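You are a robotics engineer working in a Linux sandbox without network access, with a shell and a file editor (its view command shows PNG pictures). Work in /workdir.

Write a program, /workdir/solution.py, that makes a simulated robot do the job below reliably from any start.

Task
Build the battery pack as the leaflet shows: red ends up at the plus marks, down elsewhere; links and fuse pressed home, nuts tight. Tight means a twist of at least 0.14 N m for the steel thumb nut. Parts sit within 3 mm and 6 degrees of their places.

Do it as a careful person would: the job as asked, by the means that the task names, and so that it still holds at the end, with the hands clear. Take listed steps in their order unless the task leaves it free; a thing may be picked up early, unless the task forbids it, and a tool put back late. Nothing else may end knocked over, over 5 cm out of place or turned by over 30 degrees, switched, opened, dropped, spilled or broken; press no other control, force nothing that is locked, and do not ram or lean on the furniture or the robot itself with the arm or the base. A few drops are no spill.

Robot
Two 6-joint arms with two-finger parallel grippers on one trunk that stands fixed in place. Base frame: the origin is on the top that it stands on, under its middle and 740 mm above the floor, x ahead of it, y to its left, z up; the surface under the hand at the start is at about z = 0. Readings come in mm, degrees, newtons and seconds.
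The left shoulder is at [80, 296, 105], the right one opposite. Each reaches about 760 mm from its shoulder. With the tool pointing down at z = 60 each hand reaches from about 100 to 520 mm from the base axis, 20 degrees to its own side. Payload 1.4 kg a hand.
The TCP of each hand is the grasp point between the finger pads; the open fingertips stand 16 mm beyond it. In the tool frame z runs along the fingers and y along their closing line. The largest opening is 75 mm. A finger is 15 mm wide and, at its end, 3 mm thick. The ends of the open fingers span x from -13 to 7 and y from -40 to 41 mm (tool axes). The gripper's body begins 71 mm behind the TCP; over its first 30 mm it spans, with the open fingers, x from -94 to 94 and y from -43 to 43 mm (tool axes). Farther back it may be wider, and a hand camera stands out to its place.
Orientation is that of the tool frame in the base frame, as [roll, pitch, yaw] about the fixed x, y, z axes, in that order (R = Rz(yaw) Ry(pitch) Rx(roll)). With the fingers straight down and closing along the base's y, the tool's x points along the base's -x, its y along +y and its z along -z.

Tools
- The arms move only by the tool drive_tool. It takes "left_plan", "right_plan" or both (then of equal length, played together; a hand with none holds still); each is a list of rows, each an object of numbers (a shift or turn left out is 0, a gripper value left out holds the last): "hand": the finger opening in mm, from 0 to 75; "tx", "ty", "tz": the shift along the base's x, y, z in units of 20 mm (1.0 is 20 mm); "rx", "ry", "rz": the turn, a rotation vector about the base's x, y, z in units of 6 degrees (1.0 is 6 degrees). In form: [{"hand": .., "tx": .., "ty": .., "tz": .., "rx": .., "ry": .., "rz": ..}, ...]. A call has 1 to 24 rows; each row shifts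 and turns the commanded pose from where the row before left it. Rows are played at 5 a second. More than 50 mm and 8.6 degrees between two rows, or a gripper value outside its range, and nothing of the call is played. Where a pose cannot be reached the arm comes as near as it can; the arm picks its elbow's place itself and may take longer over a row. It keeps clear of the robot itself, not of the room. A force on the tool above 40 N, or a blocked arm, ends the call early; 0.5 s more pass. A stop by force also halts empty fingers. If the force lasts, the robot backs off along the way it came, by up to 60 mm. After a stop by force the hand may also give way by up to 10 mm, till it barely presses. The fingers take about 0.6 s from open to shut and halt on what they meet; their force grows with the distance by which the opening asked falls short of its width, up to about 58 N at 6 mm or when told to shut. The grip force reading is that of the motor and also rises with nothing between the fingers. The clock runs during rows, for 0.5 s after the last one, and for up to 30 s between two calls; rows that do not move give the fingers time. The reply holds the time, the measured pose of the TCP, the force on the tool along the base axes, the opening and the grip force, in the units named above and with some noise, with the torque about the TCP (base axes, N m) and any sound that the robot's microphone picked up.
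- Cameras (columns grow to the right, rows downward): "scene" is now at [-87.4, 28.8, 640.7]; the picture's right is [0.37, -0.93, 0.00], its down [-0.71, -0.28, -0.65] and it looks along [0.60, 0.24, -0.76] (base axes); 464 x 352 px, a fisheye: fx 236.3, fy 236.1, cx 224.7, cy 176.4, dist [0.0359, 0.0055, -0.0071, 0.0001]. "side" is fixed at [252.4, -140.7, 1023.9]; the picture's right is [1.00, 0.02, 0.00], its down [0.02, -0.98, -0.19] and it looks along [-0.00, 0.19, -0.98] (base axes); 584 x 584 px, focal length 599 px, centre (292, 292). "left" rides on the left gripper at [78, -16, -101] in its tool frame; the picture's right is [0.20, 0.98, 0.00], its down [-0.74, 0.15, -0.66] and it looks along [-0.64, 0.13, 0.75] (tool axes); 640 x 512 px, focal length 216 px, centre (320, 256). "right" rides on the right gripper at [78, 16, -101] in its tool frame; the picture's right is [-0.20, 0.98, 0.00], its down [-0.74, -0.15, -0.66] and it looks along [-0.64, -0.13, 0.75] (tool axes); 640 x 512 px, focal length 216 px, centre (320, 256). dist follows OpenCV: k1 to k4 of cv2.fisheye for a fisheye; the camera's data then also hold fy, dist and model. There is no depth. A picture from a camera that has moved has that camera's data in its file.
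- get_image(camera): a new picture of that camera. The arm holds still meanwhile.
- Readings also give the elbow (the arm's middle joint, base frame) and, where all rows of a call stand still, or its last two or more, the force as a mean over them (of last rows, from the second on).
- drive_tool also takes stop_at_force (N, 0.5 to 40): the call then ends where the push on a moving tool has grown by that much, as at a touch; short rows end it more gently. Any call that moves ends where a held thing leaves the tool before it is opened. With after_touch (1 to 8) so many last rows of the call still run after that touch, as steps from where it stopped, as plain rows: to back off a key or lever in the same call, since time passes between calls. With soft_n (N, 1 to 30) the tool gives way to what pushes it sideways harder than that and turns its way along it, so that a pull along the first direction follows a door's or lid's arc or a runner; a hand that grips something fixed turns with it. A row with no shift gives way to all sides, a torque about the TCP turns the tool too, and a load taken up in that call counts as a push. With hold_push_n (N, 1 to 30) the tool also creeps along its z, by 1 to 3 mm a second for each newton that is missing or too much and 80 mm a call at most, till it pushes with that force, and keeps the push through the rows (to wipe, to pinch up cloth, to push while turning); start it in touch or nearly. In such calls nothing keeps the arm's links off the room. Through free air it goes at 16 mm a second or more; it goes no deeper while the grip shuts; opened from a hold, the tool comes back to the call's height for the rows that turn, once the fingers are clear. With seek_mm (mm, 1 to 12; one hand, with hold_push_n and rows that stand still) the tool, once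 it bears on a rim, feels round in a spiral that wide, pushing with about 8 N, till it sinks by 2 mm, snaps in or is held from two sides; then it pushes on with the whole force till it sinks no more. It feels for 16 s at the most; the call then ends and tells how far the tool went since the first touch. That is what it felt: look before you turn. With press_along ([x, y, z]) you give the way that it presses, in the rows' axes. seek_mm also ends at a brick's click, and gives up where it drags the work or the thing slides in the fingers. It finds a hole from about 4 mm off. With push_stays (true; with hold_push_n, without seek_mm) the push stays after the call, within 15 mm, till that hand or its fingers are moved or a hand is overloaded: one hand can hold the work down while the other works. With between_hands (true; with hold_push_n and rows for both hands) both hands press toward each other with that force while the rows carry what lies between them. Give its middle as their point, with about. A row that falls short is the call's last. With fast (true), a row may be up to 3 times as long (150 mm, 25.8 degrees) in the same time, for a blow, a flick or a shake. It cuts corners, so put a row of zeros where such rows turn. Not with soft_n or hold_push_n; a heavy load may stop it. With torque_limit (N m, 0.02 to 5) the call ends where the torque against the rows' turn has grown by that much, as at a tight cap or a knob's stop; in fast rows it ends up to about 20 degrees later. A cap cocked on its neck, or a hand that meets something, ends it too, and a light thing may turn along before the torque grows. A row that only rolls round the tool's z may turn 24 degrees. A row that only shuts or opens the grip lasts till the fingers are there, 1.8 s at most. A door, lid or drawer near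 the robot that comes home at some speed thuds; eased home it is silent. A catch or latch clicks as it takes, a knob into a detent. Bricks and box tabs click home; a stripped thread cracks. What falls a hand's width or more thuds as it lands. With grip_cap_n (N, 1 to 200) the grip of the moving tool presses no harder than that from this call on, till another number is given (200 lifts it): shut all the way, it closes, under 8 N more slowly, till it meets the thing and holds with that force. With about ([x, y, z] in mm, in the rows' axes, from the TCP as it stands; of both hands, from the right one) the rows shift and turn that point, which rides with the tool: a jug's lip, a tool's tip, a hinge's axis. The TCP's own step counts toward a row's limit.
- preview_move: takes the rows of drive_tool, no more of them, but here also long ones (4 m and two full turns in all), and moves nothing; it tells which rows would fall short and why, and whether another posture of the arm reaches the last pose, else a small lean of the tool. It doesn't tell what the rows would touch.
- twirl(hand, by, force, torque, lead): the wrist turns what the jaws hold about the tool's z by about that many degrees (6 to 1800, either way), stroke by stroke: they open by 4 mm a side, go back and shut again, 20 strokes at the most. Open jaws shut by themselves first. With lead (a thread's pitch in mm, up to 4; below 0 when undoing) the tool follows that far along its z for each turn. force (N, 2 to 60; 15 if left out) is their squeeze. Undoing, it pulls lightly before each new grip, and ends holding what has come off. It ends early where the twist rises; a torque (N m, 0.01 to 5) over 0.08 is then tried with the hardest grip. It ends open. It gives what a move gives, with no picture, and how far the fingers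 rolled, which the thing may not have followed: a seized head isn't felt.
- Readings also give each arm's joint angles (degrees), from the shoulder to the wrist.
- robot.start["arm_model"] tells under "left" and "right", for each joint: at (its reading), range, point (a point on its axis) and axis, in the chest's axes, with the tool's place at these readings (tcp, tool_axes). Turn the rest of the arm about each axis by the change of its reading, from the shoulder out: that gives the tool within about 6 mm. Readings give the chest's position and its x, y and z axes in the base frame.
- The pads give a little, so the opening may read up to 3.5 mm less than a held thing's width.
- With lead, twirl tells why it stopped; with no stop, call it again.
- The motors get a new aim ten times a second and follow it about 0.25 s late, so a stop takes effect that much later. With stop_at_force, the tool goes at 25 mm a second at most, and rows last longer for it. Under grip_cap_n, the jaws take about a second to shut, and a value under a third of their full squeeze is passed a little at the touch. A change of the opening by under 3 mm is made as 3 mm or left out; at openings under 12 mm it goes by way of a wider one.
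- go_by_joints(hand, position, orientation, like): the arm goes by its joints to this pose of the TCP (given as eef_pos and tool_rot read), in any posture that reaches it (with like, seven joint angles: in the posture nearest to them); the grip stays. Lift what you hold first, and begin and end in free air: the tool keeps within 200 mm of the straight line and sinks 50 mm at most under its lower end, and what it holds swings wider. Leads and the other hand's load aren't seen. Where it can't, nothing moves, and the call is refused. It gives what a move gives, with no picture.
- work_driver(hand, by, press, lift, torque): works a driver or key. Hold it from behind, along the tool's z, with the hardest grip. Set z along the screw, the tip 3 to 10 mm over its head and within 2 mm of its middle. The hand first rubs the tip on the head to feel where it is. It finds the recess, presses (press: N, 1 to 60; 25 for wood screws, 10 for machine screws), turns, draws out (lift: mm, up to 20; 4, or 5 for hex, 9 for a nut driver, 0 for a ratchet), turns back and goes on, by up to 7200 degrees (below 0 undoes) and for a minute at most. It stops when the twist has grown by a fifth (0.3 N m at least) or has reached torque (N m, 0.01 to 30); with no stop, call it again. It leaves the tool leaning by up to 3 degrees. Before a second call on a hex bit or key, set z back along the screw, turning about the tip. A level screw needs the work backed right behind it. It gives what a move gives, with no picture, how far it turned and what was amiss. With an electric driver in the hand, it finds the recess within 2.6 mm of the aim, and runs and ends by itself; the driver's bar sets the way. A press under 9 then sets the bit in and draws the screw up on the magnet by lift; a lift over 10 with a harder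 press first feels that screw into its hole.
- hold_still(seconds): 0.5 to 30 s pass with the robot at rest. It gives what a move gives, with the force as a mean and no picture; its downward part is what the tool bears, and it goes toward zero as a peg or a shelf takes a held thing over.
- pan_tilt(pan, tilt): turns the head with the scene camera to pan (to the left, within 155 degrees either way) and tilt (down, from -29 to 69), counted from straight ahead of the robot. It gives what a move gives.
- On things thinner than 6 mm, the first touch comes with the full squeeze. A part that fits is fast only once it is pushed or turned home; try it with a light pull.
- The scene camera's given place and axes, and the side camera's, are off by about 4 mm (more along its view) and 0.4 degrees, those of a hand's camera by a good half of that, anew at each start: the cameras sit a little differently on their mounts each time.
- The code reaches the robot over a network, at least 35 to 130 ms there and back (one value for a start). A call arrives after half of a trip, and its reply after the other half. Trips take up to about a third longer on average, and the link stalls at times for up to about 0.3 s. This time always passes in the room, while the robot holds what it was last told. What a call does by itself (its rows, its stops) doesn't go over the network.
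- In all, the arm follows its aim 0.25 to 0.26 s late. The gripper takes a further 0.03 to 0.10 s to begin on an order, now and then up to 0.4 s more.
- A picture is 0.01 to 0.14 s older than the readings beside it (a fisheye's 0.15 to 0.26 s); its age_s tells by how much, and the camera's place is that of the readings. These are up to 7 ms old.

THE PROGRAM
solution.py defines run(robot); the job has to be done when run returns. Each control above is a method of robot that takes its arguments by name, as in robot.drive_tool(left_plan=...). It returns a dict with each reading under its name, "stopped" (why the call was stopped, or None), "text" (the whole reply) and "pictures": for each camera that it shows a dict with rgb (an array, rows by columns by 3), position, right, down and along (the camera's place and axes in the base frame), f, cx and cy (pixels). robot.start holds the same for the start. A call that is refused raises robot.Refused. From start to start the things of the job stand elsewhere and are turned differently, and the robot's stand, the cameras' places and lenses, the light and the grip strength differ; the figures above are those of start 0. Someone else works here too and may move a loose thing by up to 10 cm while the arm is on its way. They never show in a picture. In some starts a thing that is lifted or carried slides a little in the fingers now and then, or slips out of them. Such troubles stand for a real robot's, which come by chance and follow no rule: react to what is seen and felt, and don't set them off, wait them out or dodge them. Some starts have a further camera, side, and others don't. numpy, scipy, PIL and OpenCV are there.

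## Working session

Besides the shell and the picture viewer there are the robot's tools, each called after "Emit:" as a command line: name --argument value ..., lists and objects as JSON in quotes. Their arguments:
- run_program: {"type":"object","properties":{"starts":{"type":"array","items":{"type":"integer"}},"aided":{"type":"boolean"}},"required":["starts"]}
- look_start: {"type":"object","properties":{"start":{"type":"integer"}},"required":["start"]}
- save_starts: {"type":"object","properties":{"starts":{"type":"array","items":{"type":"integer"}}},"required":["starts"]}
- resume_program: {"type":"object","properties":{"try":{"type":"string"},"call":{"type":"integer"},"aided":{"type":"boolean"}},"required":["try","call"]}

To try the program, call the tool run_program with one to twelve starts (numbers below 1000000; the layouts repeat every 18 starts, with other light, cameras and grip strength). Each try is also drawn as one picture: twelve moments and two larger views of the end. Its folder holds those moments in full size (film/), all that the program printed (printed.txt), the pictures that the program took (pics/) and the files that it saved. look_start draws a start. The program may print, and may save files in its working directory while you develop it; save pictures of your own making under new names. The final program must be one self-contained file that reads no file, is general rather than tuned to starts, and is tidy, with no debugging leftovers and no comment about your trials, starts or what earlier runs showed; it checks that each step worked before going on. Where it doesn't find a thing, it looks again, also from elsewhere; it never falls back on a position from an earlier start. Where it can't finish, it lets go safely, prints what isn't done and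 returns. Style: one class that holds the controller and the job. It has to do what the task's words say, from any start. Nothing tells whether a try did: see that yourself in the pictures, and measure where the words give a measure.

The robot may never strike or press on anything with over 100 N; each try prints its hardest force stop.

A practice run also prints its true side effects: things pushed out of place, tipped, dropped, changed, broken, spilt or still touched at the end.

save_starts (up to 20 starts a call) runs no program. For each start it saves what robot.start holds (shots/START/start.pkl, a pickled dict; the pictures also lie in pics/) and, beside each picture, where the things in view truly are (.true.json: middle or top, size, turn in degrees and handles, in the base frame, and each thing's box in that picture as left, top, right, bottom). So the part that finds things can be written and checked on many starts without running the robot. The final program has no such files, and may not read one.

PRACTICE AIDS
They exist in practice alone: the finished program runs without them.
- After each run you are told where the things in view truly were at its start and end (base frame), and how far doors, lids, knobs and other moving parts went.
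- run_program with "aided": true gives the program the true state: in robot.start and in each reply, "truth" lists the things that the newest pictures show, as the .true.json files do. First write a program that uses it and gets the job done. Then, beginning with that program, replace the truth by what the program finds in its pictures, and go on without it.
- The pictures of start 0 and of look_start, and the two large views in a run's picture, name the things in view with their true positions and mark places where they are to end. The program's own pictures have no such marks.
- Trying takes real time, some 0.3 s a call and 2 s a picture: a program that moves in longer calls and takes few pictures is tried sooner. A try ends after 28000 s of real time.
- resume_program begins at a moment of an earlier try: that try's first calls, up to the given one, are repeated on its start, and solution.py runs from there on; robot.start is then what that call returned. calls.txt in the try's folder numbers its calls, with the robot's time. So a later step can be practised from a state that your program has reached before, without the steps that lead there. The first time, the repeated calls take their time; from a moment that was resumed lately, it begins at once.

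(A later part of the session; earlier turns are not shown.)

```bash
cd /workdir && cat src/e1_motion.py src/e2_look.py src/e3_plan.py
```

```text
class Setback(Exception):
    """A step did not go as planned; the part is looked for and tried anew."""


class PackBuilder:
    """Drives both arms, keeps a model of the table and builds the pack."""

    def __init__(self, robot):
        self.robot = robot
        self.random = np.random.default_rng(1)
        self.world = shift(320)
        self.arms = {hand: SimpleNamespace(
            flaws=np.zeros(len(FLAW_SPREAD)), flaw_cover=np.diag(FLAW_SPREAD ** 2), sightings=[], nudge=None,
            gains=[], part=None) for hand in HANDS}
        self.note(robot.start)
        for hand, arm in self.arms.items():
            arm.given_mount = inverse(arm.read) @ camera_frame(robot.start["pictures"][hand])
            arm.mount = arm.given_mount
        self.plus = PLUS_LAYOUT
        self.base = base_shape(self.plus)
        self.leaflet = shift(145) @ spin(y=14)
        self.parts, self.views, self.relays, self.surveyed = [], [], {}, False

    # ------------------------------------------------------------ where the arms are

    def note(self, reply):
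        """Takes the readings from a reply of the robot."""
        self.reply = reply
        for hand, arm in self.arms.items():
            rotation = Rotation.from_euler("xyz", reply[hand + "_tool_rot"], degrees=True).as_matrix()
            arm.read, arm.width = pose(reply[hand + "_eef_pos"], rotation), reply[hand + "_width"]
            arm.q = joints_for(hand, arm.read)
        return reply

    def nudge(self, hand, q):
        """What the last picture showed beyond the model of the arm; it fades as the arm moves on."""
        if self.arms[hand].nudge is None:
            return np.eye(4)
        there, miss = self.arms[hand].nudge
        return untwist(miss * np.exp(-np.sum((q - there) ** 2) / 35 ** 2))

    def tool(self, hand):
        """The true pose of the tool in the world."""
        arm = self.arms[hand]
        return inverse(self.world) @ flawed_chain(hand, arm.q, arm.flaws)[0] @ self.nudge(hand, arm.q)

    def postures(self, hand, tools):
        """The joint readings at which the model of the arm has these tool poses."""
        flaws = self.arms[hand].flaws
        true = joints_for(hand, inverse(foot_flaw(hand, flaws)) @ self.world @ tools @ inverse(untwist(flaws[24:])))
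        return true - joint_flaws(hand, true - joint_flaws(hand, true - flaws[:6], flaws), flaws)

    def posture(self, hand, tool):
        q = self.postures(hand, tool)
        if joint_room(q) < -1.5:
            raise Setback("the %s hand does not reach there" % hand)
        return self.postures(hand, tool @ inverse(self.nudge(hand, q)))

    # ------------------------------------------------------------ what is in the way

    def landmarks(self):
        return [(form, np.eye(4)) for form in [self.base] + FIXTURE]

    def scenery(self):
        fixed = [(form, np.eye(4)) for form in [TABLE] + FITTINGS + ROOM]
        return fixed + [(LEAFLET, self.leaflet), (STAND, inverse(self.world))]

    def resting(self, but=None):
        """The parts that no hand holds."""
        return [(part.form, part.frame) for part in self.parts if part is not but and part.hand is None]

    def obstacles(self, but=None):
        unseen = [] if self.surveyed else [(shape([box((-300, 200), 420, (0, 78), "mat", edges=False)]), np.eye(4))]
        return self.landmarks() + self.scenery() + self.resting(but) + unseen

    def balls(self, hand, q, width, load=None):
        """Balls that fill the arm at postures (n, 6), with a load of (shape, pose in the tool)."""
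        tool, centres, lines = flawed_chain(hand, q, self.arms[hand].flaws)
        local, radii = gripper_balls(hand, round(width))
        if load is not None:
            points = load[0].points[::len(load[0].points) // 60 + 1]
            local, radii = np.vstack([local, apply(load[1], points)]), np.r_[radii, np.full(len(points), 1.5)]
        points = np.concatenate([apply(tool, local), arm_balls(centres, lines)[:, 2:]], 1)
        return apply(inverse(self.world), points), np.r_[radii, ARM_RADII[2:]]

    def load(self, hand):
        part = self.arms[hand].part
        return None if part is None else (part.form, part.in_hand)

    def gaps(self, hand, q, width, bodies):
        """Clearance of the arm with its load, at postures (n, 6), from the bodies and the other arm."""
        other = self.arms[OTHER[hand]]
        centres, radii = self.balls(hand, q, width, self.load(hand))
        theirs, their_radii = self.balls(OTHER[hand], other.q[None], other.width, self.load(OTHER[hand]))
        gaps = clearance(centres, radii, bodies)
        near = ball_gaps(centres[:, ::6], radii[::6], theirs[0, ::3], their_radii[::3]) < 130
        gaps[near] = np.minimum(gaps[near], ball_gaps(centres[near], radii, theirs[0], their_radii))
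        return gaps

    # ------------------------------------------------------------ moving

    def drive(self, hand, rows, **options):
        """Plays rows with one hand; returns why the robot stopped them, if it did."""
        return self.note(self.robot.drive_tool(**{hand + "_plan": rows}, **options))["stopped"]

    def rows_through(self, hand, postures, pace):
        """Rows that lead through these postures by at most pace mm each."""
        rows, last = [], self.arms[hand].read
        for goal in chain(hand, np.array(postures))[0]:
            step = np.r_[goal[:3, 3] - last[:3, 3], angles(goal[:3, :3] @ last[:3, :3].T)]
            count = int(max(np.linalg.norm(step[:3]) / pace, np.linalg.norm(step[3:]) / min(8, pace / 2))) + 1
            rows += [dict(zip(("tx", "ty", "tz", "rx", "ry", "rz"), (step / count / np.repeat([20, 6], 3)).tolist()))
                     for _ in range(count)]
            last = goal
        return rows

    def follow(self, hand, postures, pace, width=None, **options):
        rows = self.rows_through(hand, postures, pace)
        if width is not None:
            rows[0]["hand"] = float(width)
        for first in range(0, len(rows), 24):
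            stopped = self.drive(hand, rows[first:first + 24], **options)
            if stopped:
                return stopped
        return None

    def steps(self, hand, start, goal, pace):
        """Postures on the straight line of the joints, about pace mm apart."""
        tools = chain(hand, np.linspace(start, goal, 7))[0]
        moves = twist(inverse(tools[:-1]) @ tools[1:])
        length = 6 * max(np.linalg.norm(moves[:, :3], axis=1).max(), 4 * np.linalg.norm(moves[:, 3:], axis=1).max())
        return np.linspace(start, goal, int(length / pace) + 2)[1:]

    def route(self, hand, goal, width):
        """Postures to pass on a way to the goal that keeps clear of everything."""
        start, bodies = self.arms[hand].q, self.obstacles()
        ends = np.array([start, goal])
        end_gaps, end_places = self.gaps(hand, ends, width, bodies), chain(hand, ends)[0][:, :3, 3]

        def clear(q):
            away = np.linalg.norm(chain(hand, q)[0][:, None, :3, 3] - end_places, axis=2)
            return self.gaps(hand, q, width, bodies) >= np.minimum(margin, (end_gaps - 1.5 + margin * away / 110).min(1))

        def length(a, b):
            return np.linalg.norm((a - b) * (1, 1, 0.8, 0.6, 0.6, 0.4), axis=-1)

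        def onward(here):
            for k, node in enumerate(nodes):
                yield (length(here, node) + 3, 1.5 * length(node, goal), k or None,
                       lambda node=node: node if clear(self.steps(hand, here, node, 9)).all() else None)

        middle = (start + goal) / 2
        lifts = [(0, -lift, bend * lift, tip * lift, 0, 0) for lift in (7, 15, 28) for bend, tip in ((0, 0), (-0.8, 1))]
        for margin in (13, 9, 5):
            if clear(self.steps(hand, start, goal, 9)).all():
                return [goal]
            scatter = self.random.normal(size=(100, 6)) * (22, 20, 20, 25, 20, 25)
            nodes = np.vstack([q + lifts for q in (start, middle, goal)] + [
                PARKED, middle - (0, 20, 10, 0, 0, 0) + scatter[:60], start + scatter[60:80] / 2, goal + scatter[80:] / 2])
            nodes = nodes[joint_room(nodes) > 1]
            nodes = np.vstack([goal, nodes[clear(nodes)]])
            found = cheapest(start, onward, 300)
            if found is not None:
                return found[1]
        raise Setback("no clear way for the %s hand" % hand)

    def travel(self, hand, goal, width=None):
        """Takes the arm through free air to a posture, setting the opening on the way."""
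        arm = self.arms[hand]
        if width is None and np.abs(goal - arm.q).max() < 1:
            return
        stops = [arm.q] + self.route(hand, goal, max(arm.width, width or 0))
        path = [q for a, b in zip(stops, stops[1:]) for q in [*self.steps(hand, a, b, 30), b]]
        stopped = self.follow(hand, path, 45, width)
        if stopped:
            raise Setback("the %s hand was stopped on its way: %s" % (hand, stopped))

    def slide(self, hand, tool, pace=10, **options):
        """Moves the tool along a straight line; returns why it was stopped, if it was."""
        start = self.tool(hand)
        count = int(apart(start, tool)[0] / 25) + 1
        path = [self.posture(hand, between(start, tool, (k + 1) / count)) for k in range(count)]
        return self.follow(hand, path, pace, **options)

    def settle(self, hand, tool, within=0.4, point=(0, 0, TIP)):
        """Nudges the tool, against the friction of the joints, until a point of it is in place."""
        for _ in range(7):
            now = self.tool(hand)
            if np.linalg.norm(apply(now, point) - apply(tool, point)) < within and apart(now, tool)[1] < 0.7:
                return
            self.slide(hand, tool)

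    def park(self, hand):
        if np.abs(self.arms[hand].q - PARKED).max() > 4:
            self.travel(hand, PARKED)

    # ------------------------------------------------------------ taking pictures

    def find_fixture(self):
        """Finds the fixture with the head's camera; this sets the world frame."""
        for pan, tilt in ((0, 60), (-20, 55), (20, 55), (0, 45)):
            self.note(self.robot.pan_tilt(pan=pan, tilt=tilt))
            picture = self.robot.get_image(camera="scene")["pictures"]["scene"]
            found = fixture_in(make_view(picture, camera_frame(picture)), self.landmarks())
            if found.score > 0.35:
                self.world = found.frame
                return
        raise Setback("the fixture is not in sight")

    def hand_bodies(self, hand):
        """A gripper and what it holds, as bodies in the world."""
        tool, part = self.tool(hand), self.arms[hand].part
        held = [] if part is None else [(part.form, tool @ part.in_hand)]
        return [(gripper_shape(round(self.arms[hand].width)), tool)] + held

    def look(self, hand):
        """Takes a picture and works out from the fixture in it where the hand truly is."""
        arm = self.arms[hand]
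        picture = self.robot.get_image(camera=hand)["pictures"][hand]
        arm.read = camera_frame(picture) @ inverse(arm.given_mount)
        arm.q, arm.nudge = joints_for(hand, arm.read), None
        view = make_view(picture, np.eye(4))
        view.hand, view.gain = hand, np.median(arm.gains[-9:], axis=0) if arm.gains else np.full(3, 0.85)
        slopes = flaw_slopes(hand, arm.q[None], arm.flaws)[1][0]
        cover = slopes @ arm.flaw_cover @ slopes.T + doubt(0.8, 0.15)
        others = self.scenery() + self.resting() + self.hand_bodies(OTHER[hand])
        found = register(view, self.tool(hand), arm.mount, self.hand_bodies(hand), self.landmarks(), others, cover)
        view.cover, view.sure = found.cover, found.sure
        if found.sure:
            arm.gains.append(view.gain)
            view.gain = steady_gain(view.gain, arm.gains)
            arm.sightings.append((arm.q, self.world @ found.frame, inverse(found.cover + doubt(0.35, 0.07))))
            arm.flaws, arm.flaw_cover = fit_flaws(hand, arm.sightings[-150:], arm.flaws)
            arm.nudge = arm.q, twist(inverse(self.tool(hand)) @ found.frame)
        view.tool, view.width = self.tool(hand), arm.width
        view.frame, view.own = view.tool @ arm.mount, self.hand_bodies(hand)
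        return view

    def viewpoint(self, hand, point, distance, unlike=(), width=OPEN):
        """A posture from which the camera sees the point, unlike the given directions; or None."""
        arm, cameras, ways = self.arms[hand], [], []
        aim = pose(rotation=axes(arm.mount[:3, :3].T @ (-0.3, 0, 1), (1, 0, 0)))
        for heading, lean, roll in itertools.product(range(0, 360, 30), (12, 30, 48), range(0, 360, 30)):
            way = turn((0, 0, heading)) @ turn((0, lean, 0)) @ UP
            cameras.append(pose(point + distance * way, axes(-way, (1, 0, 0))) @ spin(z=roll))
            ways.append(way)
        q, ways = self.postures(hand, np.array(cameras) @ inverse(arm.mount @ aim)), np.array(ways)
        cost = np.linalg.norm(q - arm.q, axis=1) / 60 + np.abs(q[:, 5]) / 60 + np.abs(q[:, 4] - 90) / 50 - 2 * ways[:, 2]
        for other in unlike:
            cost += 4 * np.exp(-np.sum((ways - other) ** 2, axis=1) / 0.45 ** 2)
        order = [k for k in np.argsort(cost) if joint_room(q[k]) > 4]
        bodies = self.obstacles()
        for first in range(0, len(order), 20):
            some = order[first:first + 20]
            hidden = trace(bodies[:len(bodies) - (not self.surveyed)], point, ways[some])[0]
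            good = (self.gaps(hand, q[some], width, bodies) > 15) & ((hidden > distance) | (hidden < 12))
            if good.any():
                return q[some[good.argmax()]]
        return None

    def look_at(self, hand, point, distance, unlike=()):
        """Goes to see a point, from farther off if need be; returns the view or None."""
        width = None if self.arms[hand].part or self.arms[hand].width > OPEN - 3 else OPEN
        for extra in (0, 50, 110, 190):
            goal = self.viewpoint(hand, np.array(point, float), distance + extra, unlike, width or self.arms[hand].width)
            if goal is not None:
                self.travel(hand, goal, width)
                return self.look(hand)
        return None

    def outlooks(self, hand, spots):
        """Free postures of a hand over the table, and how well its camera sees each spot from them."""
        arm, other, count = self.arms[hand], self.arms[OTHER[hand]], 2500
        places = self.random.uniform((-290, -440, 105), (200, 440, 190), (count, 3))
        leans = self.random.normal(size=(count, 3)) * (17, 17, 0)
        tools = np.array([pose(at, turn(lean) @ turn((0, 180, 0)) @ turn((0, 0, self.random.uniform(-180, 180))))
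                          for at, lean in zip(places, leans)])
        q, bodies = self.postures(hand, tools), self.obstacles()
        good = np.flatnonzero(joint_room(q) > 4)[:300]
        good = good[self.gaps(hand, q[good], OPEN, bodies) > 15]
        balls, radii = self.balls(hand, q[good], OPEN)
        theirs, their_radii = self.balls(OTHER[hand], other.q[None], other.width)
        qualities, screens = [], self.scenery()[1:] + self.resting()
        for tool, own in zip(tools[good], balls):
            camera = tool @ arm.mount
            ranges, rays = np.linalg.norm(spots - camera[:3, 3], axis=1), unit(spots - camera[:3, 3])
            local = rays @ camera[:3, :3]
            quality = np.clip((380 - ranges) / 170, 0, 1) * np.clip(-2.2 * rays[:, 2] - 0.7, 0, 1)
            quality *= (np.abs(local[:, :2]) < local[:, 2:] * (1.25, 1.0)).all(1)
            some = np.flatnonzero(quality)
            centres, sizes = np.vstack([own, theirs[0]]) - camera[:3, 3], np.r_[radii, their_radii] + 3
            along = rays[some] @ centres.T
            hidden = (along > sizes) & (along < ranges[some, None]) & ((centres ** 2).sum(1) - along ** 2 < sizes ** 2)
            quality[some] *= ~hidden.any(1) & (trace(screens, camera[:3, 3], rays[some])[0] > ranges[some] - 15)
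            qualities.append(quality)
        return q[good], np.reshape(qualities, (len(good), len(spots)))

    def survey(self, count, about=None):
        """So many pictures that together show the workplace best, or the part of it about a point."""
        spots = grid((300, 21), (480, 33), 0) + (0, 0, 15)
        spots = spots[[self.free_place(spot + (0, 0, 110)) for spot in spots]]
        if about is None:
            interest = 1 / (1 + (distance_to(FIXTURE[0], spots) / 150) ** 4)
        else:
            interest = np.exp(-np.sum((spots - about)[:, :2] ** 2, axis=1) / 130 ** 2)
        for hand in HANDS:
            self.park(hand)
        offers = {hand: self.outlooks(hand, spots) for hand in HANDS}
        chosen, seen, views = {hand: [] for hand in HANDS}, np.zeros(len(spots)), []
        for _ in range(count):
            gains = {hand: np.r_[offers[hand][1] @ (interest * 0.45 ** seen), 0] for hand in HANDS}
            hand = max(HANDS, key=lambda hand: gains[hand].max())
            if gains[hand].max() > 0:
                q, quality = (column[gains[hand].argmax()] for column in offers[hand])
                chosen[hand].append((q, quality @ (distance_to(self.base, spots) < 100)))
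                seen += quality
                quality[:] = 0
        for hand, arm in self.arms.items():
            for width in itertools.islice(itertools.cycle((OPEN, 44, OPEN, 20)), len(chosen[hand])):
                costs = [np.linalg.norm(q - arm.q) - 20 * landmarks * (not arm.sightings) for q, landmarks in chosen[hand]]
                with contextlib.suppress(Setback):
                    self.travel(hand, chosen[hand].pop(int(np.argmin(costs)))[0], OPEN if self.surveyed else width)
                    views.append(self.look(hand))
            self.park(hand)
        return views

    def calibrate(self, hand, views):
        """Finds from the fingers in these views how the camera truly sits on the gripper."""
        arm = self.arms[hand]
        views = [view for view in views if view.hand == hand]
        mount = fit_mount(views, moved(arm.mount, arm.flaws[24:27]))
        change, arm.mount, arm.nudge = arm.mount @ inverse(mount), mount, None
        arm.sightings = [(q, tool @ change, weight) for q, tool, weight in arm.sightings]
        arm.flaws, arm.flaw_cover = fit_flaws(hand, arm.sightings, arm.flaws)
        for view in views:
            view.own = [(form, frame @ change) for form, frame in view.own]
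            view.gain = steady_gain(view.gain, arm.gains + [view.gain])

    def free_place(self, point):
        """Whether a loose part can be at this point: before the leaflet and inside nothing known."""
        local = apply(inverse(self.leaflet), point)
        behind = local[0] > 0 and abs(local[1]) < 215
        return not behind and clearance(point[None, None], np.zeros(1), self.obstacles())[0] > 0.8

    def detect(self, views):
        """Adds the parts that are missing from the model and that these views show."""
        for kind in LOOKS:
            missing = NEEDED[kind] - sum(part.kind == kind for part in self.parts)
            if missing > 0:
                bodies = self.landmarks()[:1] + self.landmarks()[2:] + [(form, np.eye(4)) for form in FITTINGS] + self.resting()
                others = self.landmarks() + self.scenery() + self.resting()
                for fit in search(kind, views, bodies, others, self.free_place, missing, self.random):
                    self.parts.append(SimpleNamespace(kind=kind, form=SHAPES[kind], frame=fit.frame, flat=fit.flat,
                                                      score=fit.merit, hand=None, place=None, setbacks=0))

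    # ------------------------------------------------------------ planning how to take and place a part

    def stances(self, kind, frames, ways, upright=False):
        """Where either tool would be, within its reach, to hold a part at these poses in these ways."""
        tools = symmetries(kind)[:, None] @ np.array([way.tool for way in ways])
        rises = frames[:, 2, :3] @ tools[:, :, :3, 1:3]
        turned, way, place = np.nonzero((rises[..., 1] < (-0.995 if upright else -0.46)) & (np.abs(rises[..., 0]) < 0.62))
        tools = frames[place] @ tools[turned, way]
        lean, skew = np.degrees(np.arccos(np.clip(-tools[:, 2, 2], -1, 1))), np.degrees(np.arcsin(tools[:, 2, 1]))
        cost = np.array([each.cost / 2 for each in ways])[way] + 0.6 * (lean / 45) ** 2 + (skew / 18) ** 2
        room = np.array([joint_room(joints_for(hand, self.world @ tools)) for hand in HANDS])
        hand, k = np.nonzero(room > 0)
        return SimpleNamespace(place=place[k], hand=hand, way=way[k], tool=tools[k],
                               cost=cost[k] + 4 / (room[hand, k] + 3), hold=hand * len(ways) + way[k])

    def tightness(self, stances, some, ways, gap, rise, part):
        """What it costs that the ways straight down to some stances are tight; infinite where they are blocked."""
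        floors = [(TABLE, np.eye(4)), (FIXTURE[0], np.eye(4))]
        bodies = [body for body in self.obstacles(part) if body[0] is not TABLE and body[0] is not FIXTURE[0]]
        costs, widths = np.full(len(some), np.inf), np.array([way.width for way in ways])[stances.way[some]]
        for side, width in set(zip(stances.hand[some], widths)):
            group = np.flatnonzero((stances.hand[some] == side) & (widths == width))
            hand, tools = HANDS[side], stances.tool[some[group]]
            q = np.array([self.postures(hand, moved(tools, height * UP)) for height in (0, rise / 4, rise / 2, rise)])
            room, least = joint_room(q).min(0), np.full(len(group), 6.0)
            for level, opening in ((0, gap), (0, 0), (1, gap), (2, gap), (3, gap)):
                live = np.flatnonzero((room > 2) & (least > 0.5))
                if len(live):
                    centres, radii = self.balls(hand, q[level, live], width + opening)
                    radii = radii + 3 * (radii > 12)
                    least[live] = np.minimum(least[live], clearance(centres, radii, bodies, 6.0))
                    least[live] *= level > 0 or clearance(centres, radii, floors, 1.0) > 0.3
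            good = (room > 2) & (least > 0.5)
            costs[group[good]] = 1.5 / (least[good] + 0.5) + 3 / room[good]
        return costs

    def open_stances(self, part, frames, ways, gap, rise, upright=False):
        found = self.stances(part.kind, frames, ways, upright)
        found.cost += self.tightness(found, np.arange(len(found.cost)), ways, gap, rise, part)
        return found

    def relay_stances(self, kind):
        if kind not in self.relays:
            self.relays[kind] = self.stances(kind, relay_poses(kind), grips(kind))
        return SimpleNamespace(**{**vars(self.relays[kind]), "cost": self.relays[kind].cost.copy()})

    def plan(self, parts, goals):
        """The next move on the cheapest way of one of these parts to one of the goals, or None.

        A part is put down and gripped anew, twice at most, where no one grip leads to a goal. For
        parts that lie about the move is a pick; for a part in the hand it is where to put it.
        """
        held, kind = parts[0] if parts[0].hand else None, parts[0].kind
        ways, spots, fitting = grips(kind), relay_poses(kind), FITS[kind]
        frames = np.array([goal.frame for goal in goals])
        ends = self.open_stances(parts[0], frames, ways, RELEASE_GAP, fitting.rise, kind == "nut")
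        tables = [(self.relay_stances(kind), ways)]
        if held:
            own = [SimpleNamespace(tool=inverse(held.in_hand), width=held.grip.width, cost=0.0)]
            starts = [self.open_stances(held, frames, own, RELEASE_GAP, fitting.rise, kind == "nut"),
                      self.stances(kind, spots, own)]
            tables.append((starts[1], own))
            for start in starts:
                start.cost[start.hand != HANDS.index(held.hand)] = np.inf
        else:
            starts = [self.open_stances(part, squared_up(kind, part.frame)[None], ways, PICK_GAP, HOVER) for part in parts]
            for part, start in zip(parts, starts):
                start.cost += 1.5 * part.setbacks + part.setbacks * self.random.random(len(start.cost))
        relays, tested = tables[0][0], np.zeros(len(spots), bool)
        for _ in range(400):
            # onward[n] is the cost from each hold to a goal by n relays; leaving[n] that from each relay pose.
            onward, leaving = [least_by(ends.hold, ends.cost, 2 * len(ways))], []
            for _ in range(2):
                leaving.append(least_by(relays.place, relays.cost + onward[-1][relays.hold], len(spots)) + RELAY_COST)
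                onward.append(least_by(relays.hold, relays.cost + leaving[-1][relays.place], 2 * len(ways)))
            if held:
                totals = [starts[0].cost[None], starts[1].cost + np.array(leaving)[:, starts[1].place]]
            else:
                totals = [start.cost + np.array(onward)[:, start.hold] for start in starts]
            best = int(np.argmin([total.min(initial=np.inf) for total in totals]))
            if not np.isfinite(totals[best].min(initial=np.inf)):
                return None
            left, k = np.unravel_index(totals[best].argmin(), totals[best].shape)
            start, stops = starts[best], []
            hold = start.hold[k]
            if held and best:
                stops, left = [start.place[k]], left + 1
            for n in reversed(range(left)):
                if len(stops) < left - n:
                    stops.append(relays.place[np.argmin(np.where(relays.hold == hold, relays.cost + leaving[n][relays.place], np.inf))])
                hold = relays.hold[np.argmin(np.where(relays.place == stops[-1], relays.cost + onward[n][relays.hold], np.inf))]
            if tested[stops].all():
                return SimpleNamespace(part=held or parts[best], hand=HANDS[start.hand[k]], tool=start.tool[k], relays=left,
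                                       grip=None if held else ways[start.way[k]], cost=totals[best].min(),
                                       goal=goals[start.place[k]] if held and not best else None)
            self.test_relay(held or parts[best], next(stop for stop in stops if not tested[stop]), tables, tested)
        return None

    def test_relay(self, part, stop, tables, tested):
        """Adds to the stances at a relay pose what the things about it cost."""
        spots = relay_poses(part.kind)
        bodies = self.resting(part) + self.scenery()[1:]
        points = apply(spots[stop], part.form.points[::5])
        free = clearance(points[None], np.zeros(len(points)), bodies)[0] > 14
        for stances, ways in tables:
            some = np.flatnonzero((stances.place == stop) & np.isfinite(stances.cost))
            stances.cost[some] += self.tightness(stances, some, ways, PICK_GAP, HOVER, part) - 0.4 if free else np.inf
        tested[stop] = True
```

```bash
cd /workdir && cat src/c_vision.py
```

```text
# ---------------------------------------------------------------- pictures

GAMMA = 2.2
VIVID = [CODE[name] for name in ("red", "cell", "orange", "green", "yellow", "fuse")]


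def colour_table():
    """The paint that each colour stands for, in steps of 4; -1 where it stands for none."""
    colours = np.stack(np.meshgrid(*[np.arange(2, 256, 4, dtype=np.float32) / 255] * 3, indexing="ij"), -1)
    hue, purity, value = cv2.cvtColor(colours.reshape(-1, 1, 3), cv2.COLOR_RGB2HSV).reshape(-1, 3).T

    def tint(low, high, least_purity, least_value):
        return ((hue - low) % 360 < high - low) & (purity > least_purity) & (value > least_value)

    rules = {"black": (value < 0.19) & (purity * value < 0.03 + 0.2 * value) | (value < 0.15) & (hue > 175), "red": tint(-15, 14, 0.35, 0.24),
             "orange": tint(14, 37, 0.42, 0.26), "yellow": tint(37, 70, 0.5, 0.25), "green": tint(110, 175, 0.4, 0.12),
             "fuse": tint(209, 240, 0.69, 0.4) | tint(214, 240, 0.45, 0.58), "cell": tint(185, 203.5, 0.56, 0.24),
             "mat": tint(180, 240, 0.27, 0), "white": (purity < 0.27) & (value > 0.71), "plate": purity < 0.27}
    return np.select(list(rules.values()), [CODE[name] for name in rules], -1).astype(np.int8).reshape(64, 64, 64)


COLOUR_TABLE = colour_table()


def classify(colours):
    steps = np.clip(colours / 4, 0, 63).astype(int)
    return COLOUR_TABLE[steps[..., 0], steps[..., 1], steps[..., 2]]


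def make_view(picture, frame):
    """A picture with its camera; the frame has x to the right, y down and z along the view."""
    return SimpleNamespace(image=picture["rgb"].astype(np.float32), frame=frame, gain=np.ones(3),
                           f=picture["f"], centre=np.array([picture["cx"], picture["cy"]]) - 0.5,
                           bend=picture.get("dist") if picture.get("model") == "fisheye" else None, own=[])


def camera_frame(picture):
    return pose(picture["position"], axes(picture["along"], picture["right"]))


def fisheye_radius(view, angle):
    return angle * (1 + sum(k * angle ** (2 * i + 2) for i, k in enumerate(view.bend)))


def pixels(view, points):
    """Pixel places of world points; far outside the picture for what lies behind."""
    local = (points - view.frame[:3, 3]) @ view.frame[:3, :3]
    if view.bend is None:
        scale = 1 / np.maximum(local[..., 2], 1e-3)
    else:
        off = np.maximum(np.hypot(local[..., 0], local[..., 1]), 1e-6)
        scale = fisheye_radius(view, np.arctan2(off, local[..., 2])) / off
    return view.centre + view.f * local[..., :2] * scale[..., None]


def rays_of(view, places):
    flat = (np.asarray(places, float) - view.centre) / view.f
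    if view.bend is not None:
        radius = np.maximum(np.linalg.norm(flat, axis=-1, keepdims=True), 1e-6)
        angle = radius
        for _ in range(5):
            angle = angle * radius / fisheye_radius(view, angle)
        flat = flat * np.tan(np.minimum(angle, 1.5)) / radius
    return unit(np.concatenate([flat, np.ones_like(flat[..., :1])], -1)) @ view.frame[:3, :3].T


def on_level(view, places, height):
    """World points at this height that the pixels show."""
    rays, eye = rays_of(view, places), view.frame[:3, 3]
    return eye + rays * ((height - eye[2]) / np.minimum(rays[..., 2], -1e-3))[..., None]


def in_picture(view, places, border=3):
    size = np.array(view.image.shape[1::-1])
    return ((places > border) & (places < size - 1 - border)).all(-1)


def sample(image, places):
    places = np.clip(places, -10, 2000).astype(np.float32)
    rows = places.reshape(-1, places.shape[-2], 2)
    found = cv2.remap(image, rows[..., 0], rows[..., 1], cv2.INTER_LINEAR, borderMode=cv2.BORDER_REPLICATE)
    return found.reshape(places.shape[:-1] + image.shape[2:])


def body_edges(form, frame, eye):
    """Edge points of a body, with its rods' outlines as seen from the eye; their directions and paints."""
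    points, along, owner = [form.points], [form.along], [form.owner]
    local = apply(inverse(frame), eye)
    for k in np.flatnonzero(form.round & form.bulky):
        low, high = form.low[k], form.high[k]
        centre, radius = (low + high)[:2] / 2, (high[0] - low[0]) / 2
        away = local[:2] - centre
        if not form.solids[k].edges or np.hypot(*away) < 1.2 * radius or high[2] - low[2] < 3:
            continue
        z = np.linspace(low[2] + 1, high[2] - 1, int((high[2] - low[2]) / form.step) + 1)
        for side in (-1, 1):
            a = np.arctan2(away[1], away[0]) + side * np.arccos(radius / np.hypot(*away))
            points.append(np.c_[np.tile(centre + radius * np.array([np.cos(a), np.sin(a)]), (len(z), 1)), z])
            along.append(np.tile(UP, (len(z), 1)))
            owner.append(np.full(len(z), k))
    return apply(frame, np.vstack(points)), np.vstack(along) @ frame[:3, :3].T, form.paint[np.concatenate(owner)]


def seen_edges(view, bodies, others):
    """The edges of the bodies that the view should show, with the paints on both sides."""
    eye = view.frame[:3, 3]
    found = [body_edges(form, frame, eye) for form, frame in bodies]
    points, along, own = (np.concatenate(column) for column in zip(*found))
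    body = np.concatenate([np.full(len(f[0]), k) for k, f in enumerate(found)])
    at = pixels(view, points)
    run = pixels(view, points + 0.2 * along) - at
    length = np.linalg.norm(run, axis=1) * 5 * np.linalg.norm(points - eye, axis=1) / view.f
    keep = in_picture(view, at, 5) & (length > 0.15)
    points, at, run, body, own = (x[keep] for x in (points, at, run, body, own))
    normal = unit(run[:, ::-1] * (1, -1))
    everything = list(bodies) + list(others) + view.own
    steps = np.array([0.0, -1.0, 1.0, -2.5, 2.5])
    reach, paint, which = (x.reshape(5, -1) for x in trace(
        everything, eye, rays_of(view, at + steps[:, None, None] * normal).reshape(-1, 3)))
    depth = np.linalg.norm(points - eye, axis=1)
    hand = which >= len(bodies) + len(others)
    keep = (reach[0] > depth - 0.6) & (paint[1] != paint[2]) & ~(hand & (reach < depth + 3)).any(0)
    keep &= (reach[1:3] > depth - 12).all(0) & (which[1:3] == body).any(0)
    keep &= np.linalg.norm(PALETTE[paint[2]] - PALETTE[paint[1]], axis=1) > 30
    clean = (paint[1] == paint[3]) & (paint[2] == paint[4])
    facing = np.where((which[1] == body) & ((paint[1] == own) | (paint[2] != own) | (which[2] != body)), 1, -1)
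    return SimpleNamespace(points=points[keep], normal=normal[keep], before=paint[1][keep], after=paint[2][keep],
                           clean=clean[keep], facing=facing[keep])


def edge_strength(image, view, edges, at, gap):
    """How like the expected change of paint the picture is across these places: 0 to 1."""
    before, after = (sample(image, at + s * gap * edges.normal) / view.gain for s in (-1, 1))
    want = PALETTE[edges.after] - PALETTE[edges.before]
    change = after - before
    share = (change * want).sum(-1) / (want ** 2).sum(-1)
    agreement = share * np.linalg.norm(want, axis=-1) / (np.linalg.norm(change, axis=-1) + 4)
    return np.clip(2 * share, 0, 1) * np.clip(agreement, 0, 1) ** 2


def measure_edges(view, edges, at, span):
    """Offsets in pixels from these places to the edges in the picture, and their weights.

    A vivid paint is known by its hue, whatever lies beside it; steel mirrors its surroundings, so
    any contrast counts there; elsewhere the colour has to change as the two paints say.
    """
    steps = np.arange(-span - 1.5, span + 1.6, 0.5)
    line = at[:, None] + steps[:, None] * edges.normal[:, None]
    beside = 0.7 * edges.normal[:, None, ::-1] * (1, -1)
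    colours = (sample(view.image, line + beside) + sample(view.image, line - beside)) / (2 * view.gain)
    want = PALETTE[edges.after] - PALETTE[edges.before]
    size = np.linalg.norm(want, axis=1)[:, None]
    change = (colours[:, 4:] + colours[:, 3:-1] - colours[:, 1:-3] - colours[:, :-4]) / 2
    wide = colours[:, 6:] - colours[:, :-6]
    slope = np.einsum("nkc,nc->nk", change, want) / size ** 2
    likeness = np.clip(np.einsum("nkc,nc->nk", wide, want) / size / (np.linalg.norm(wide, axis=2) + 4), 0, 1) ** 2
    own = np.where(edges.facing > 0, edges.before, edges.after)
    vivid = np.isin(own, VIVID)
    shiny = (own == CODE["steel"]) & (edges.before + edges.after - own != CODE["black"])
    if vivid.any() or shiny.any():
        inside = (classify(colours) == own[:, None]).astype(float)
        drop = (inside[:, :-6] + inside[:, 1:-5] - inside[:, 6:] - inside[:, 5:-1]) * edges.facing[:, None]
        likeness[vivid], likeness[shiny] = np.clip(drop[vivid], 0.6 * likeness[vivid] ** 2, 1), 0.45
        slope[vivid | shiny] = np.linalg.norm(change[vivid | shiny], axis=2) / 110
    inner = slope[:, 1:-1]
    peak = (inner >= slope[:, :-2]) & (inner > slope[:, 2:])
    nearness = np.exp(-0.5 * (steps[3:-3] / (0.8 * span)) ** 2)
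    merit = peak * np.sqrt(np.clip(inner, 0, 0.8)) * likeness * nearness
    best, row = merit.argmax(1), np.arange(len(at))
    weight = (merit[row, best] > 0) * np.clip(4 * inner[row, best] - 0.3, 0, 1) * likeness[row, best]
    # The lens blurs light, not picture values: the edge itself is placed in linear light.
    window = colours[row[:, None], np.clip(best[:, None] + np.arange(-1, 8), 0, len(steps) - 1)]
    light = (np.maximum(window, 0) / 100) ** GAMMA
    rise = np.diff(np.einsum("nkc,nc->nk", light, light[:, -2] - light[:, 1]), axis=1)
    rise = np.maximum(rise - 0.3 * rise.max(1, keepdims=True), 0) + 1e-9
    offset = steps[3:-3][best] + rise @ np.arange(-1.75, 2, 0.5) / rise.sum(1)
    return offset, weight * np.clip(size[:, 0] / 90, 0.3, 1) * np.where(edges.clean, 1, 0.3)


def steady_gain(gain, earlier):
    """A picture's colour gain with the cast that its camera usually has."""
    cast = np.median([other / other[1] for other in earlier], axis=0)
    return cast * np.mean(gain / cast)


def balance(view, edges):
    """Sets the picture's colour gain from the plate beside its edges."""
    at = pixels(view, edges.points)
    found = [sample(view.image, at[side == CODE["plate"]] + 4 * s * edges.normal[side == CODE["plate"]])
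             for s, side in ((-1, edges.before), (1, edges.after)) if (side == CODE["plate"]).sum() > 15]
    if found:
        view.gain = np.maximum(np.percentile(np.vstack(found), 60, axis=0) / PAINT["plate"], 0.2)


def edge_slopes(view, edges, points, frame):
    """How far each edge moves across itself, in pixels, per mm and degree that the frame moves."""
    at = pixels(view, points)
    push = np.stack([((pixels(view, points + 0.1 * frame[:3, k]) - at) * edges.normal).sum(1) * 10
                     for k in range(3)], 1)
    return at, np.hstack([push, np.radians(np.cross(apply(inverse(frame), points), push))])


def align(views, bodies, others, frame, cover, spans):
    """Moves a frame that carries the bodies until their edges lie on those in the views.

    The covariance gives the doubt in the frame's six freedoms, in its own axes. The result holds
    the new frame, its covariance and the share of the expected edges that was found.
    """
    prior = inverse(cover)
    now, known, score, count = frame, prior, 0.0, 0
    for span in spans:
        carry = now @ inverse(frame)
        placed = [(form, carry @ place) for form, place in bodies]
        rows = []
        for view in views:
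            edges = seen_edges(view, placed, others)
            if len(edges.points):
                at, slopes = edge_slopes(view, edges, edges.points, now)
                rows.append((slopes, *measure_edges(view, edges, at, span), np.where(edges.clean, 1, 0.3)))
        if not rows:
            break
        slopes, offset, weight, due = (np.concatenate(column) for column in zip(*rows))
        drift, step = twist(inverse(frame) @ now), np.zeros(6)
        for scale in np.geomspace(0.7 * span, max(0.45, 0.15 * span), 6):
            left = offset - slopes @ step
            trust = weight / (1 + (left / scale) ** 2) ** 2 / (1.5 * scale) ** 2
            known = prior + (slopes.T * trust) @ slopes
            step = np.linalg.solve(known, slopes.T @ (trust * offset) - prior @ drift)
        now = now @ untwist(step)
        good = np.clip(4 * weight, 0, 1) * np.exp(-0.5 * ((offset - slopes @ step) / 0.8) ** 2)
        score, count = (good * due).sum() / due.sum(), due.sum()
    return SimpleNamespace(frame=now, cover=inverse(known), score=score, count=count)


def best_shift(view, bodies, others, frame, steps, blur):
    """The frame moved by the one of these twists that best lays the bodies' edges on the picture."""
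    edges = seen_edges(view, bodies, others)
    if len(edges.points) < 5:
        return frame
    few = np.linspace(0, len(edges.points) - 1, min(350, len(edges.points))).astype(int)
    edges = SimpleNamespace(**{name: value[few] for name, value in vars(edges).items()})
    local = apply(inverse(frame), edges.points)
    turns = Rotation.from_rotvec(steps[:, 3:], degrees=True).as_matrix()
    at = pixels(view, apply(frame, np.einsum("hij,nj->hni", turns, local) + steps[:, None, :3]))
    strength = edge_strength(cv2.GaussianBlur(view.image, (0, 0), 0.5 * blur), view, edges, at, blur)
    return frame @ untwist(steps[strength.mean(1).argmax()])


def grid(*ranges):
    """All twists with each freedom in (-limit, limit); a range is (limit, count) or 0."""
    return np.array(list(itertools.product(*[np.linspace(-r[0], r[0], r[1]) if r else [0.0] for r in ranges])))


def fixture_in(view, landmarks):
    """Searches a wide view, given in the base frame, for the fixture standing on the table."""
    frame, table = shift(320), [(TABLE, shift(320))]
    for steps, blur in ((grid((120, 21), (270, 46), 0, 0, 0, (8, 5)), 2.5), (grid((10, 7), (10, 7), 0, 0, 0, (3, 7)), 1.5)):
        frame = best_shift(view, [(form, frame) for form, _ in landmarks], table, frame, steps, blur)
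    bodies = [(form, frame) for form, _ in landmarks]
    balance(view, seen_edges(view, bodies, table))
    found = align([view], bodies, table, frame, doubt(8, 8, 6, 0.5, 0.5, 3), (3, 2, 2))
    found.frame = pose(found.frame[:3, 3] * (1, 1, 0), axes(UP, found.frame[:3, 0]))
    return found


def register(view, tool, mount, riders, landmarks, others, cover):
    """The pose of a hand's tool at which the landmarks lie where its camera's view shows them."""
    riders = [(form, inverse(tool) @ frame) for form, frame in riders]

    def put(frame):
        view.frame, view.own = frame @ mount, [(form, frame @ place) for form, place in riders]
        return frame

    def undo(frame, apparent):
        return put(frame @ inverse(apparent) @ frame)

    spread = np.sqrt(np.diag(cover))
    blur = spread[:3].max() + 4 * spread[3:].max()
    gain = view.gain
    for search in (True,) if blur > 6 else (False, True):
        now = put(tool)
        if search:
            now = undo(now, best_shift(view, landmarks, others, now, grid(0, 0, 0, (10, 17), (10, 17), (7.5, 7)), 4))
            now = undo(now, best_shift(view, landmarks, others, now, grid((8, 5), (8, 5), (10, 3), *[(2, 3)] * 3), 3))
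        balance(view, seen_edges(view, landmarks, others))
        found = align([view], landmarks, others, now, doubt(10, 4) if search else 3 * cover,
                      (8, 6, 4, 3, 2, 2) if search else (5, 3, 2) if blur > 2.5 else (3, 2))
        found.frame = undo(now, found.frame)
        miss = twist(inverse(tool) @ found.frame)
        found.sure = found.score > 0.5 and found.count > 50 and miss @ np.linalg.solve(cover, miss) < 120
        if found.sure:
            return found
        view.gain = gain
        if found.count < 120:
            break
    return SimpleNamespace(frame=put(tool), cover=cover, sure=False, score=found.score, count=found.count)


FINGER_LEVELS = [-25, -18, -12, -5, 2, 8, 13, 16]
FINGER_OUTER = ([6.2, 6.4, 6.1, 6.0, 6.0, 6.0, 6.3, 4.5], [12.6, 9.4, 7.5, 6.3, 5.1, 4.0, 2.9, 2.8])
FINGER_INNER = ([-38, -31, -27.8, -22.2, -15.8, -10.3, -6.4, -0.7], [0, 0, 0.8, 0.3, 0, 0, 0.1, 0.3])


def finger_edges(view, width):
    """The outline of both fingers in a view whose frame is the camera's pose in the tool frame."""
    points, along, outward = [], [], []
    for side in (-1, 1):
        for (x, y), out, last in [(FINGER_OUTER, 1, -24)] + [(FINGER_INNER, -1, -8)] * (width > 40):
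            z = np.arange(14.5, last, -1.2)
            line = np.c_[np.interp(z, FINGER_LEVELS, x), side * (width / 2 + np.interp(z, FINGER_LEVELS, y)), z]
            points, along = points + [line], along + [np.gradient(line, axis=0)]
            outward.append(np.tile((0, side * out, 0), (len(z), 1)))
        points.append(np.tile((FINGER_OUTER[0][-1], side * (width / 2 + 0.7), TIP), (4, 1)))
        along, outward = along + [np.tile((0, 1, 0), (4, 1))], outward + [np.tile(UP, (4, 1))]
    points, along, outward = np.vstack(points), np.vstack(along), np.vstack(outward)
    at = pixels(view, points)
    normal = unit((pixels(view, points + 0.2 * along) - at)[:, ::-1] * (1, -1))
    normal *= np.sign(((pixels(view, points + 0.3 * outward) - at) * normal).sum(1))[:, None]
    every = np.ones(len(at), int)
    return SimpleNamespace(points=points, normal=normal, before=CODE["hand"] * every, after=CODE["plate"] * every,
                           clean=every > 0, facing=every)


def fit_mount(views, mount):
    """The camera's pose in the tool frame at which the fingers lie where its views show them."""
    for span in (9, 7, 5, 4, 3, 2, 2):
        known, pull = np.eye(3), np.zeros(3)
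        for view in views:
            view = SimpleNamespace(**{**vars(view), "frame": mount})
            edges = finger_edges(view, view.width)
            at, slopes = edge_slopes(view, edges, edges.points, np.eye(4))
            offset, weight = measure_edges(view, edges, at, span)
            weighted = slopes[:, :3].T * weight / (1 + (offset / (0.4 * span)) ** 2) ** 2
            known, pull = known + weighted @ slopes[:, :3], pull + weighted @ offset
        mount = moved(mount, -np.linalg.solve(known, pull))
    return mount
```

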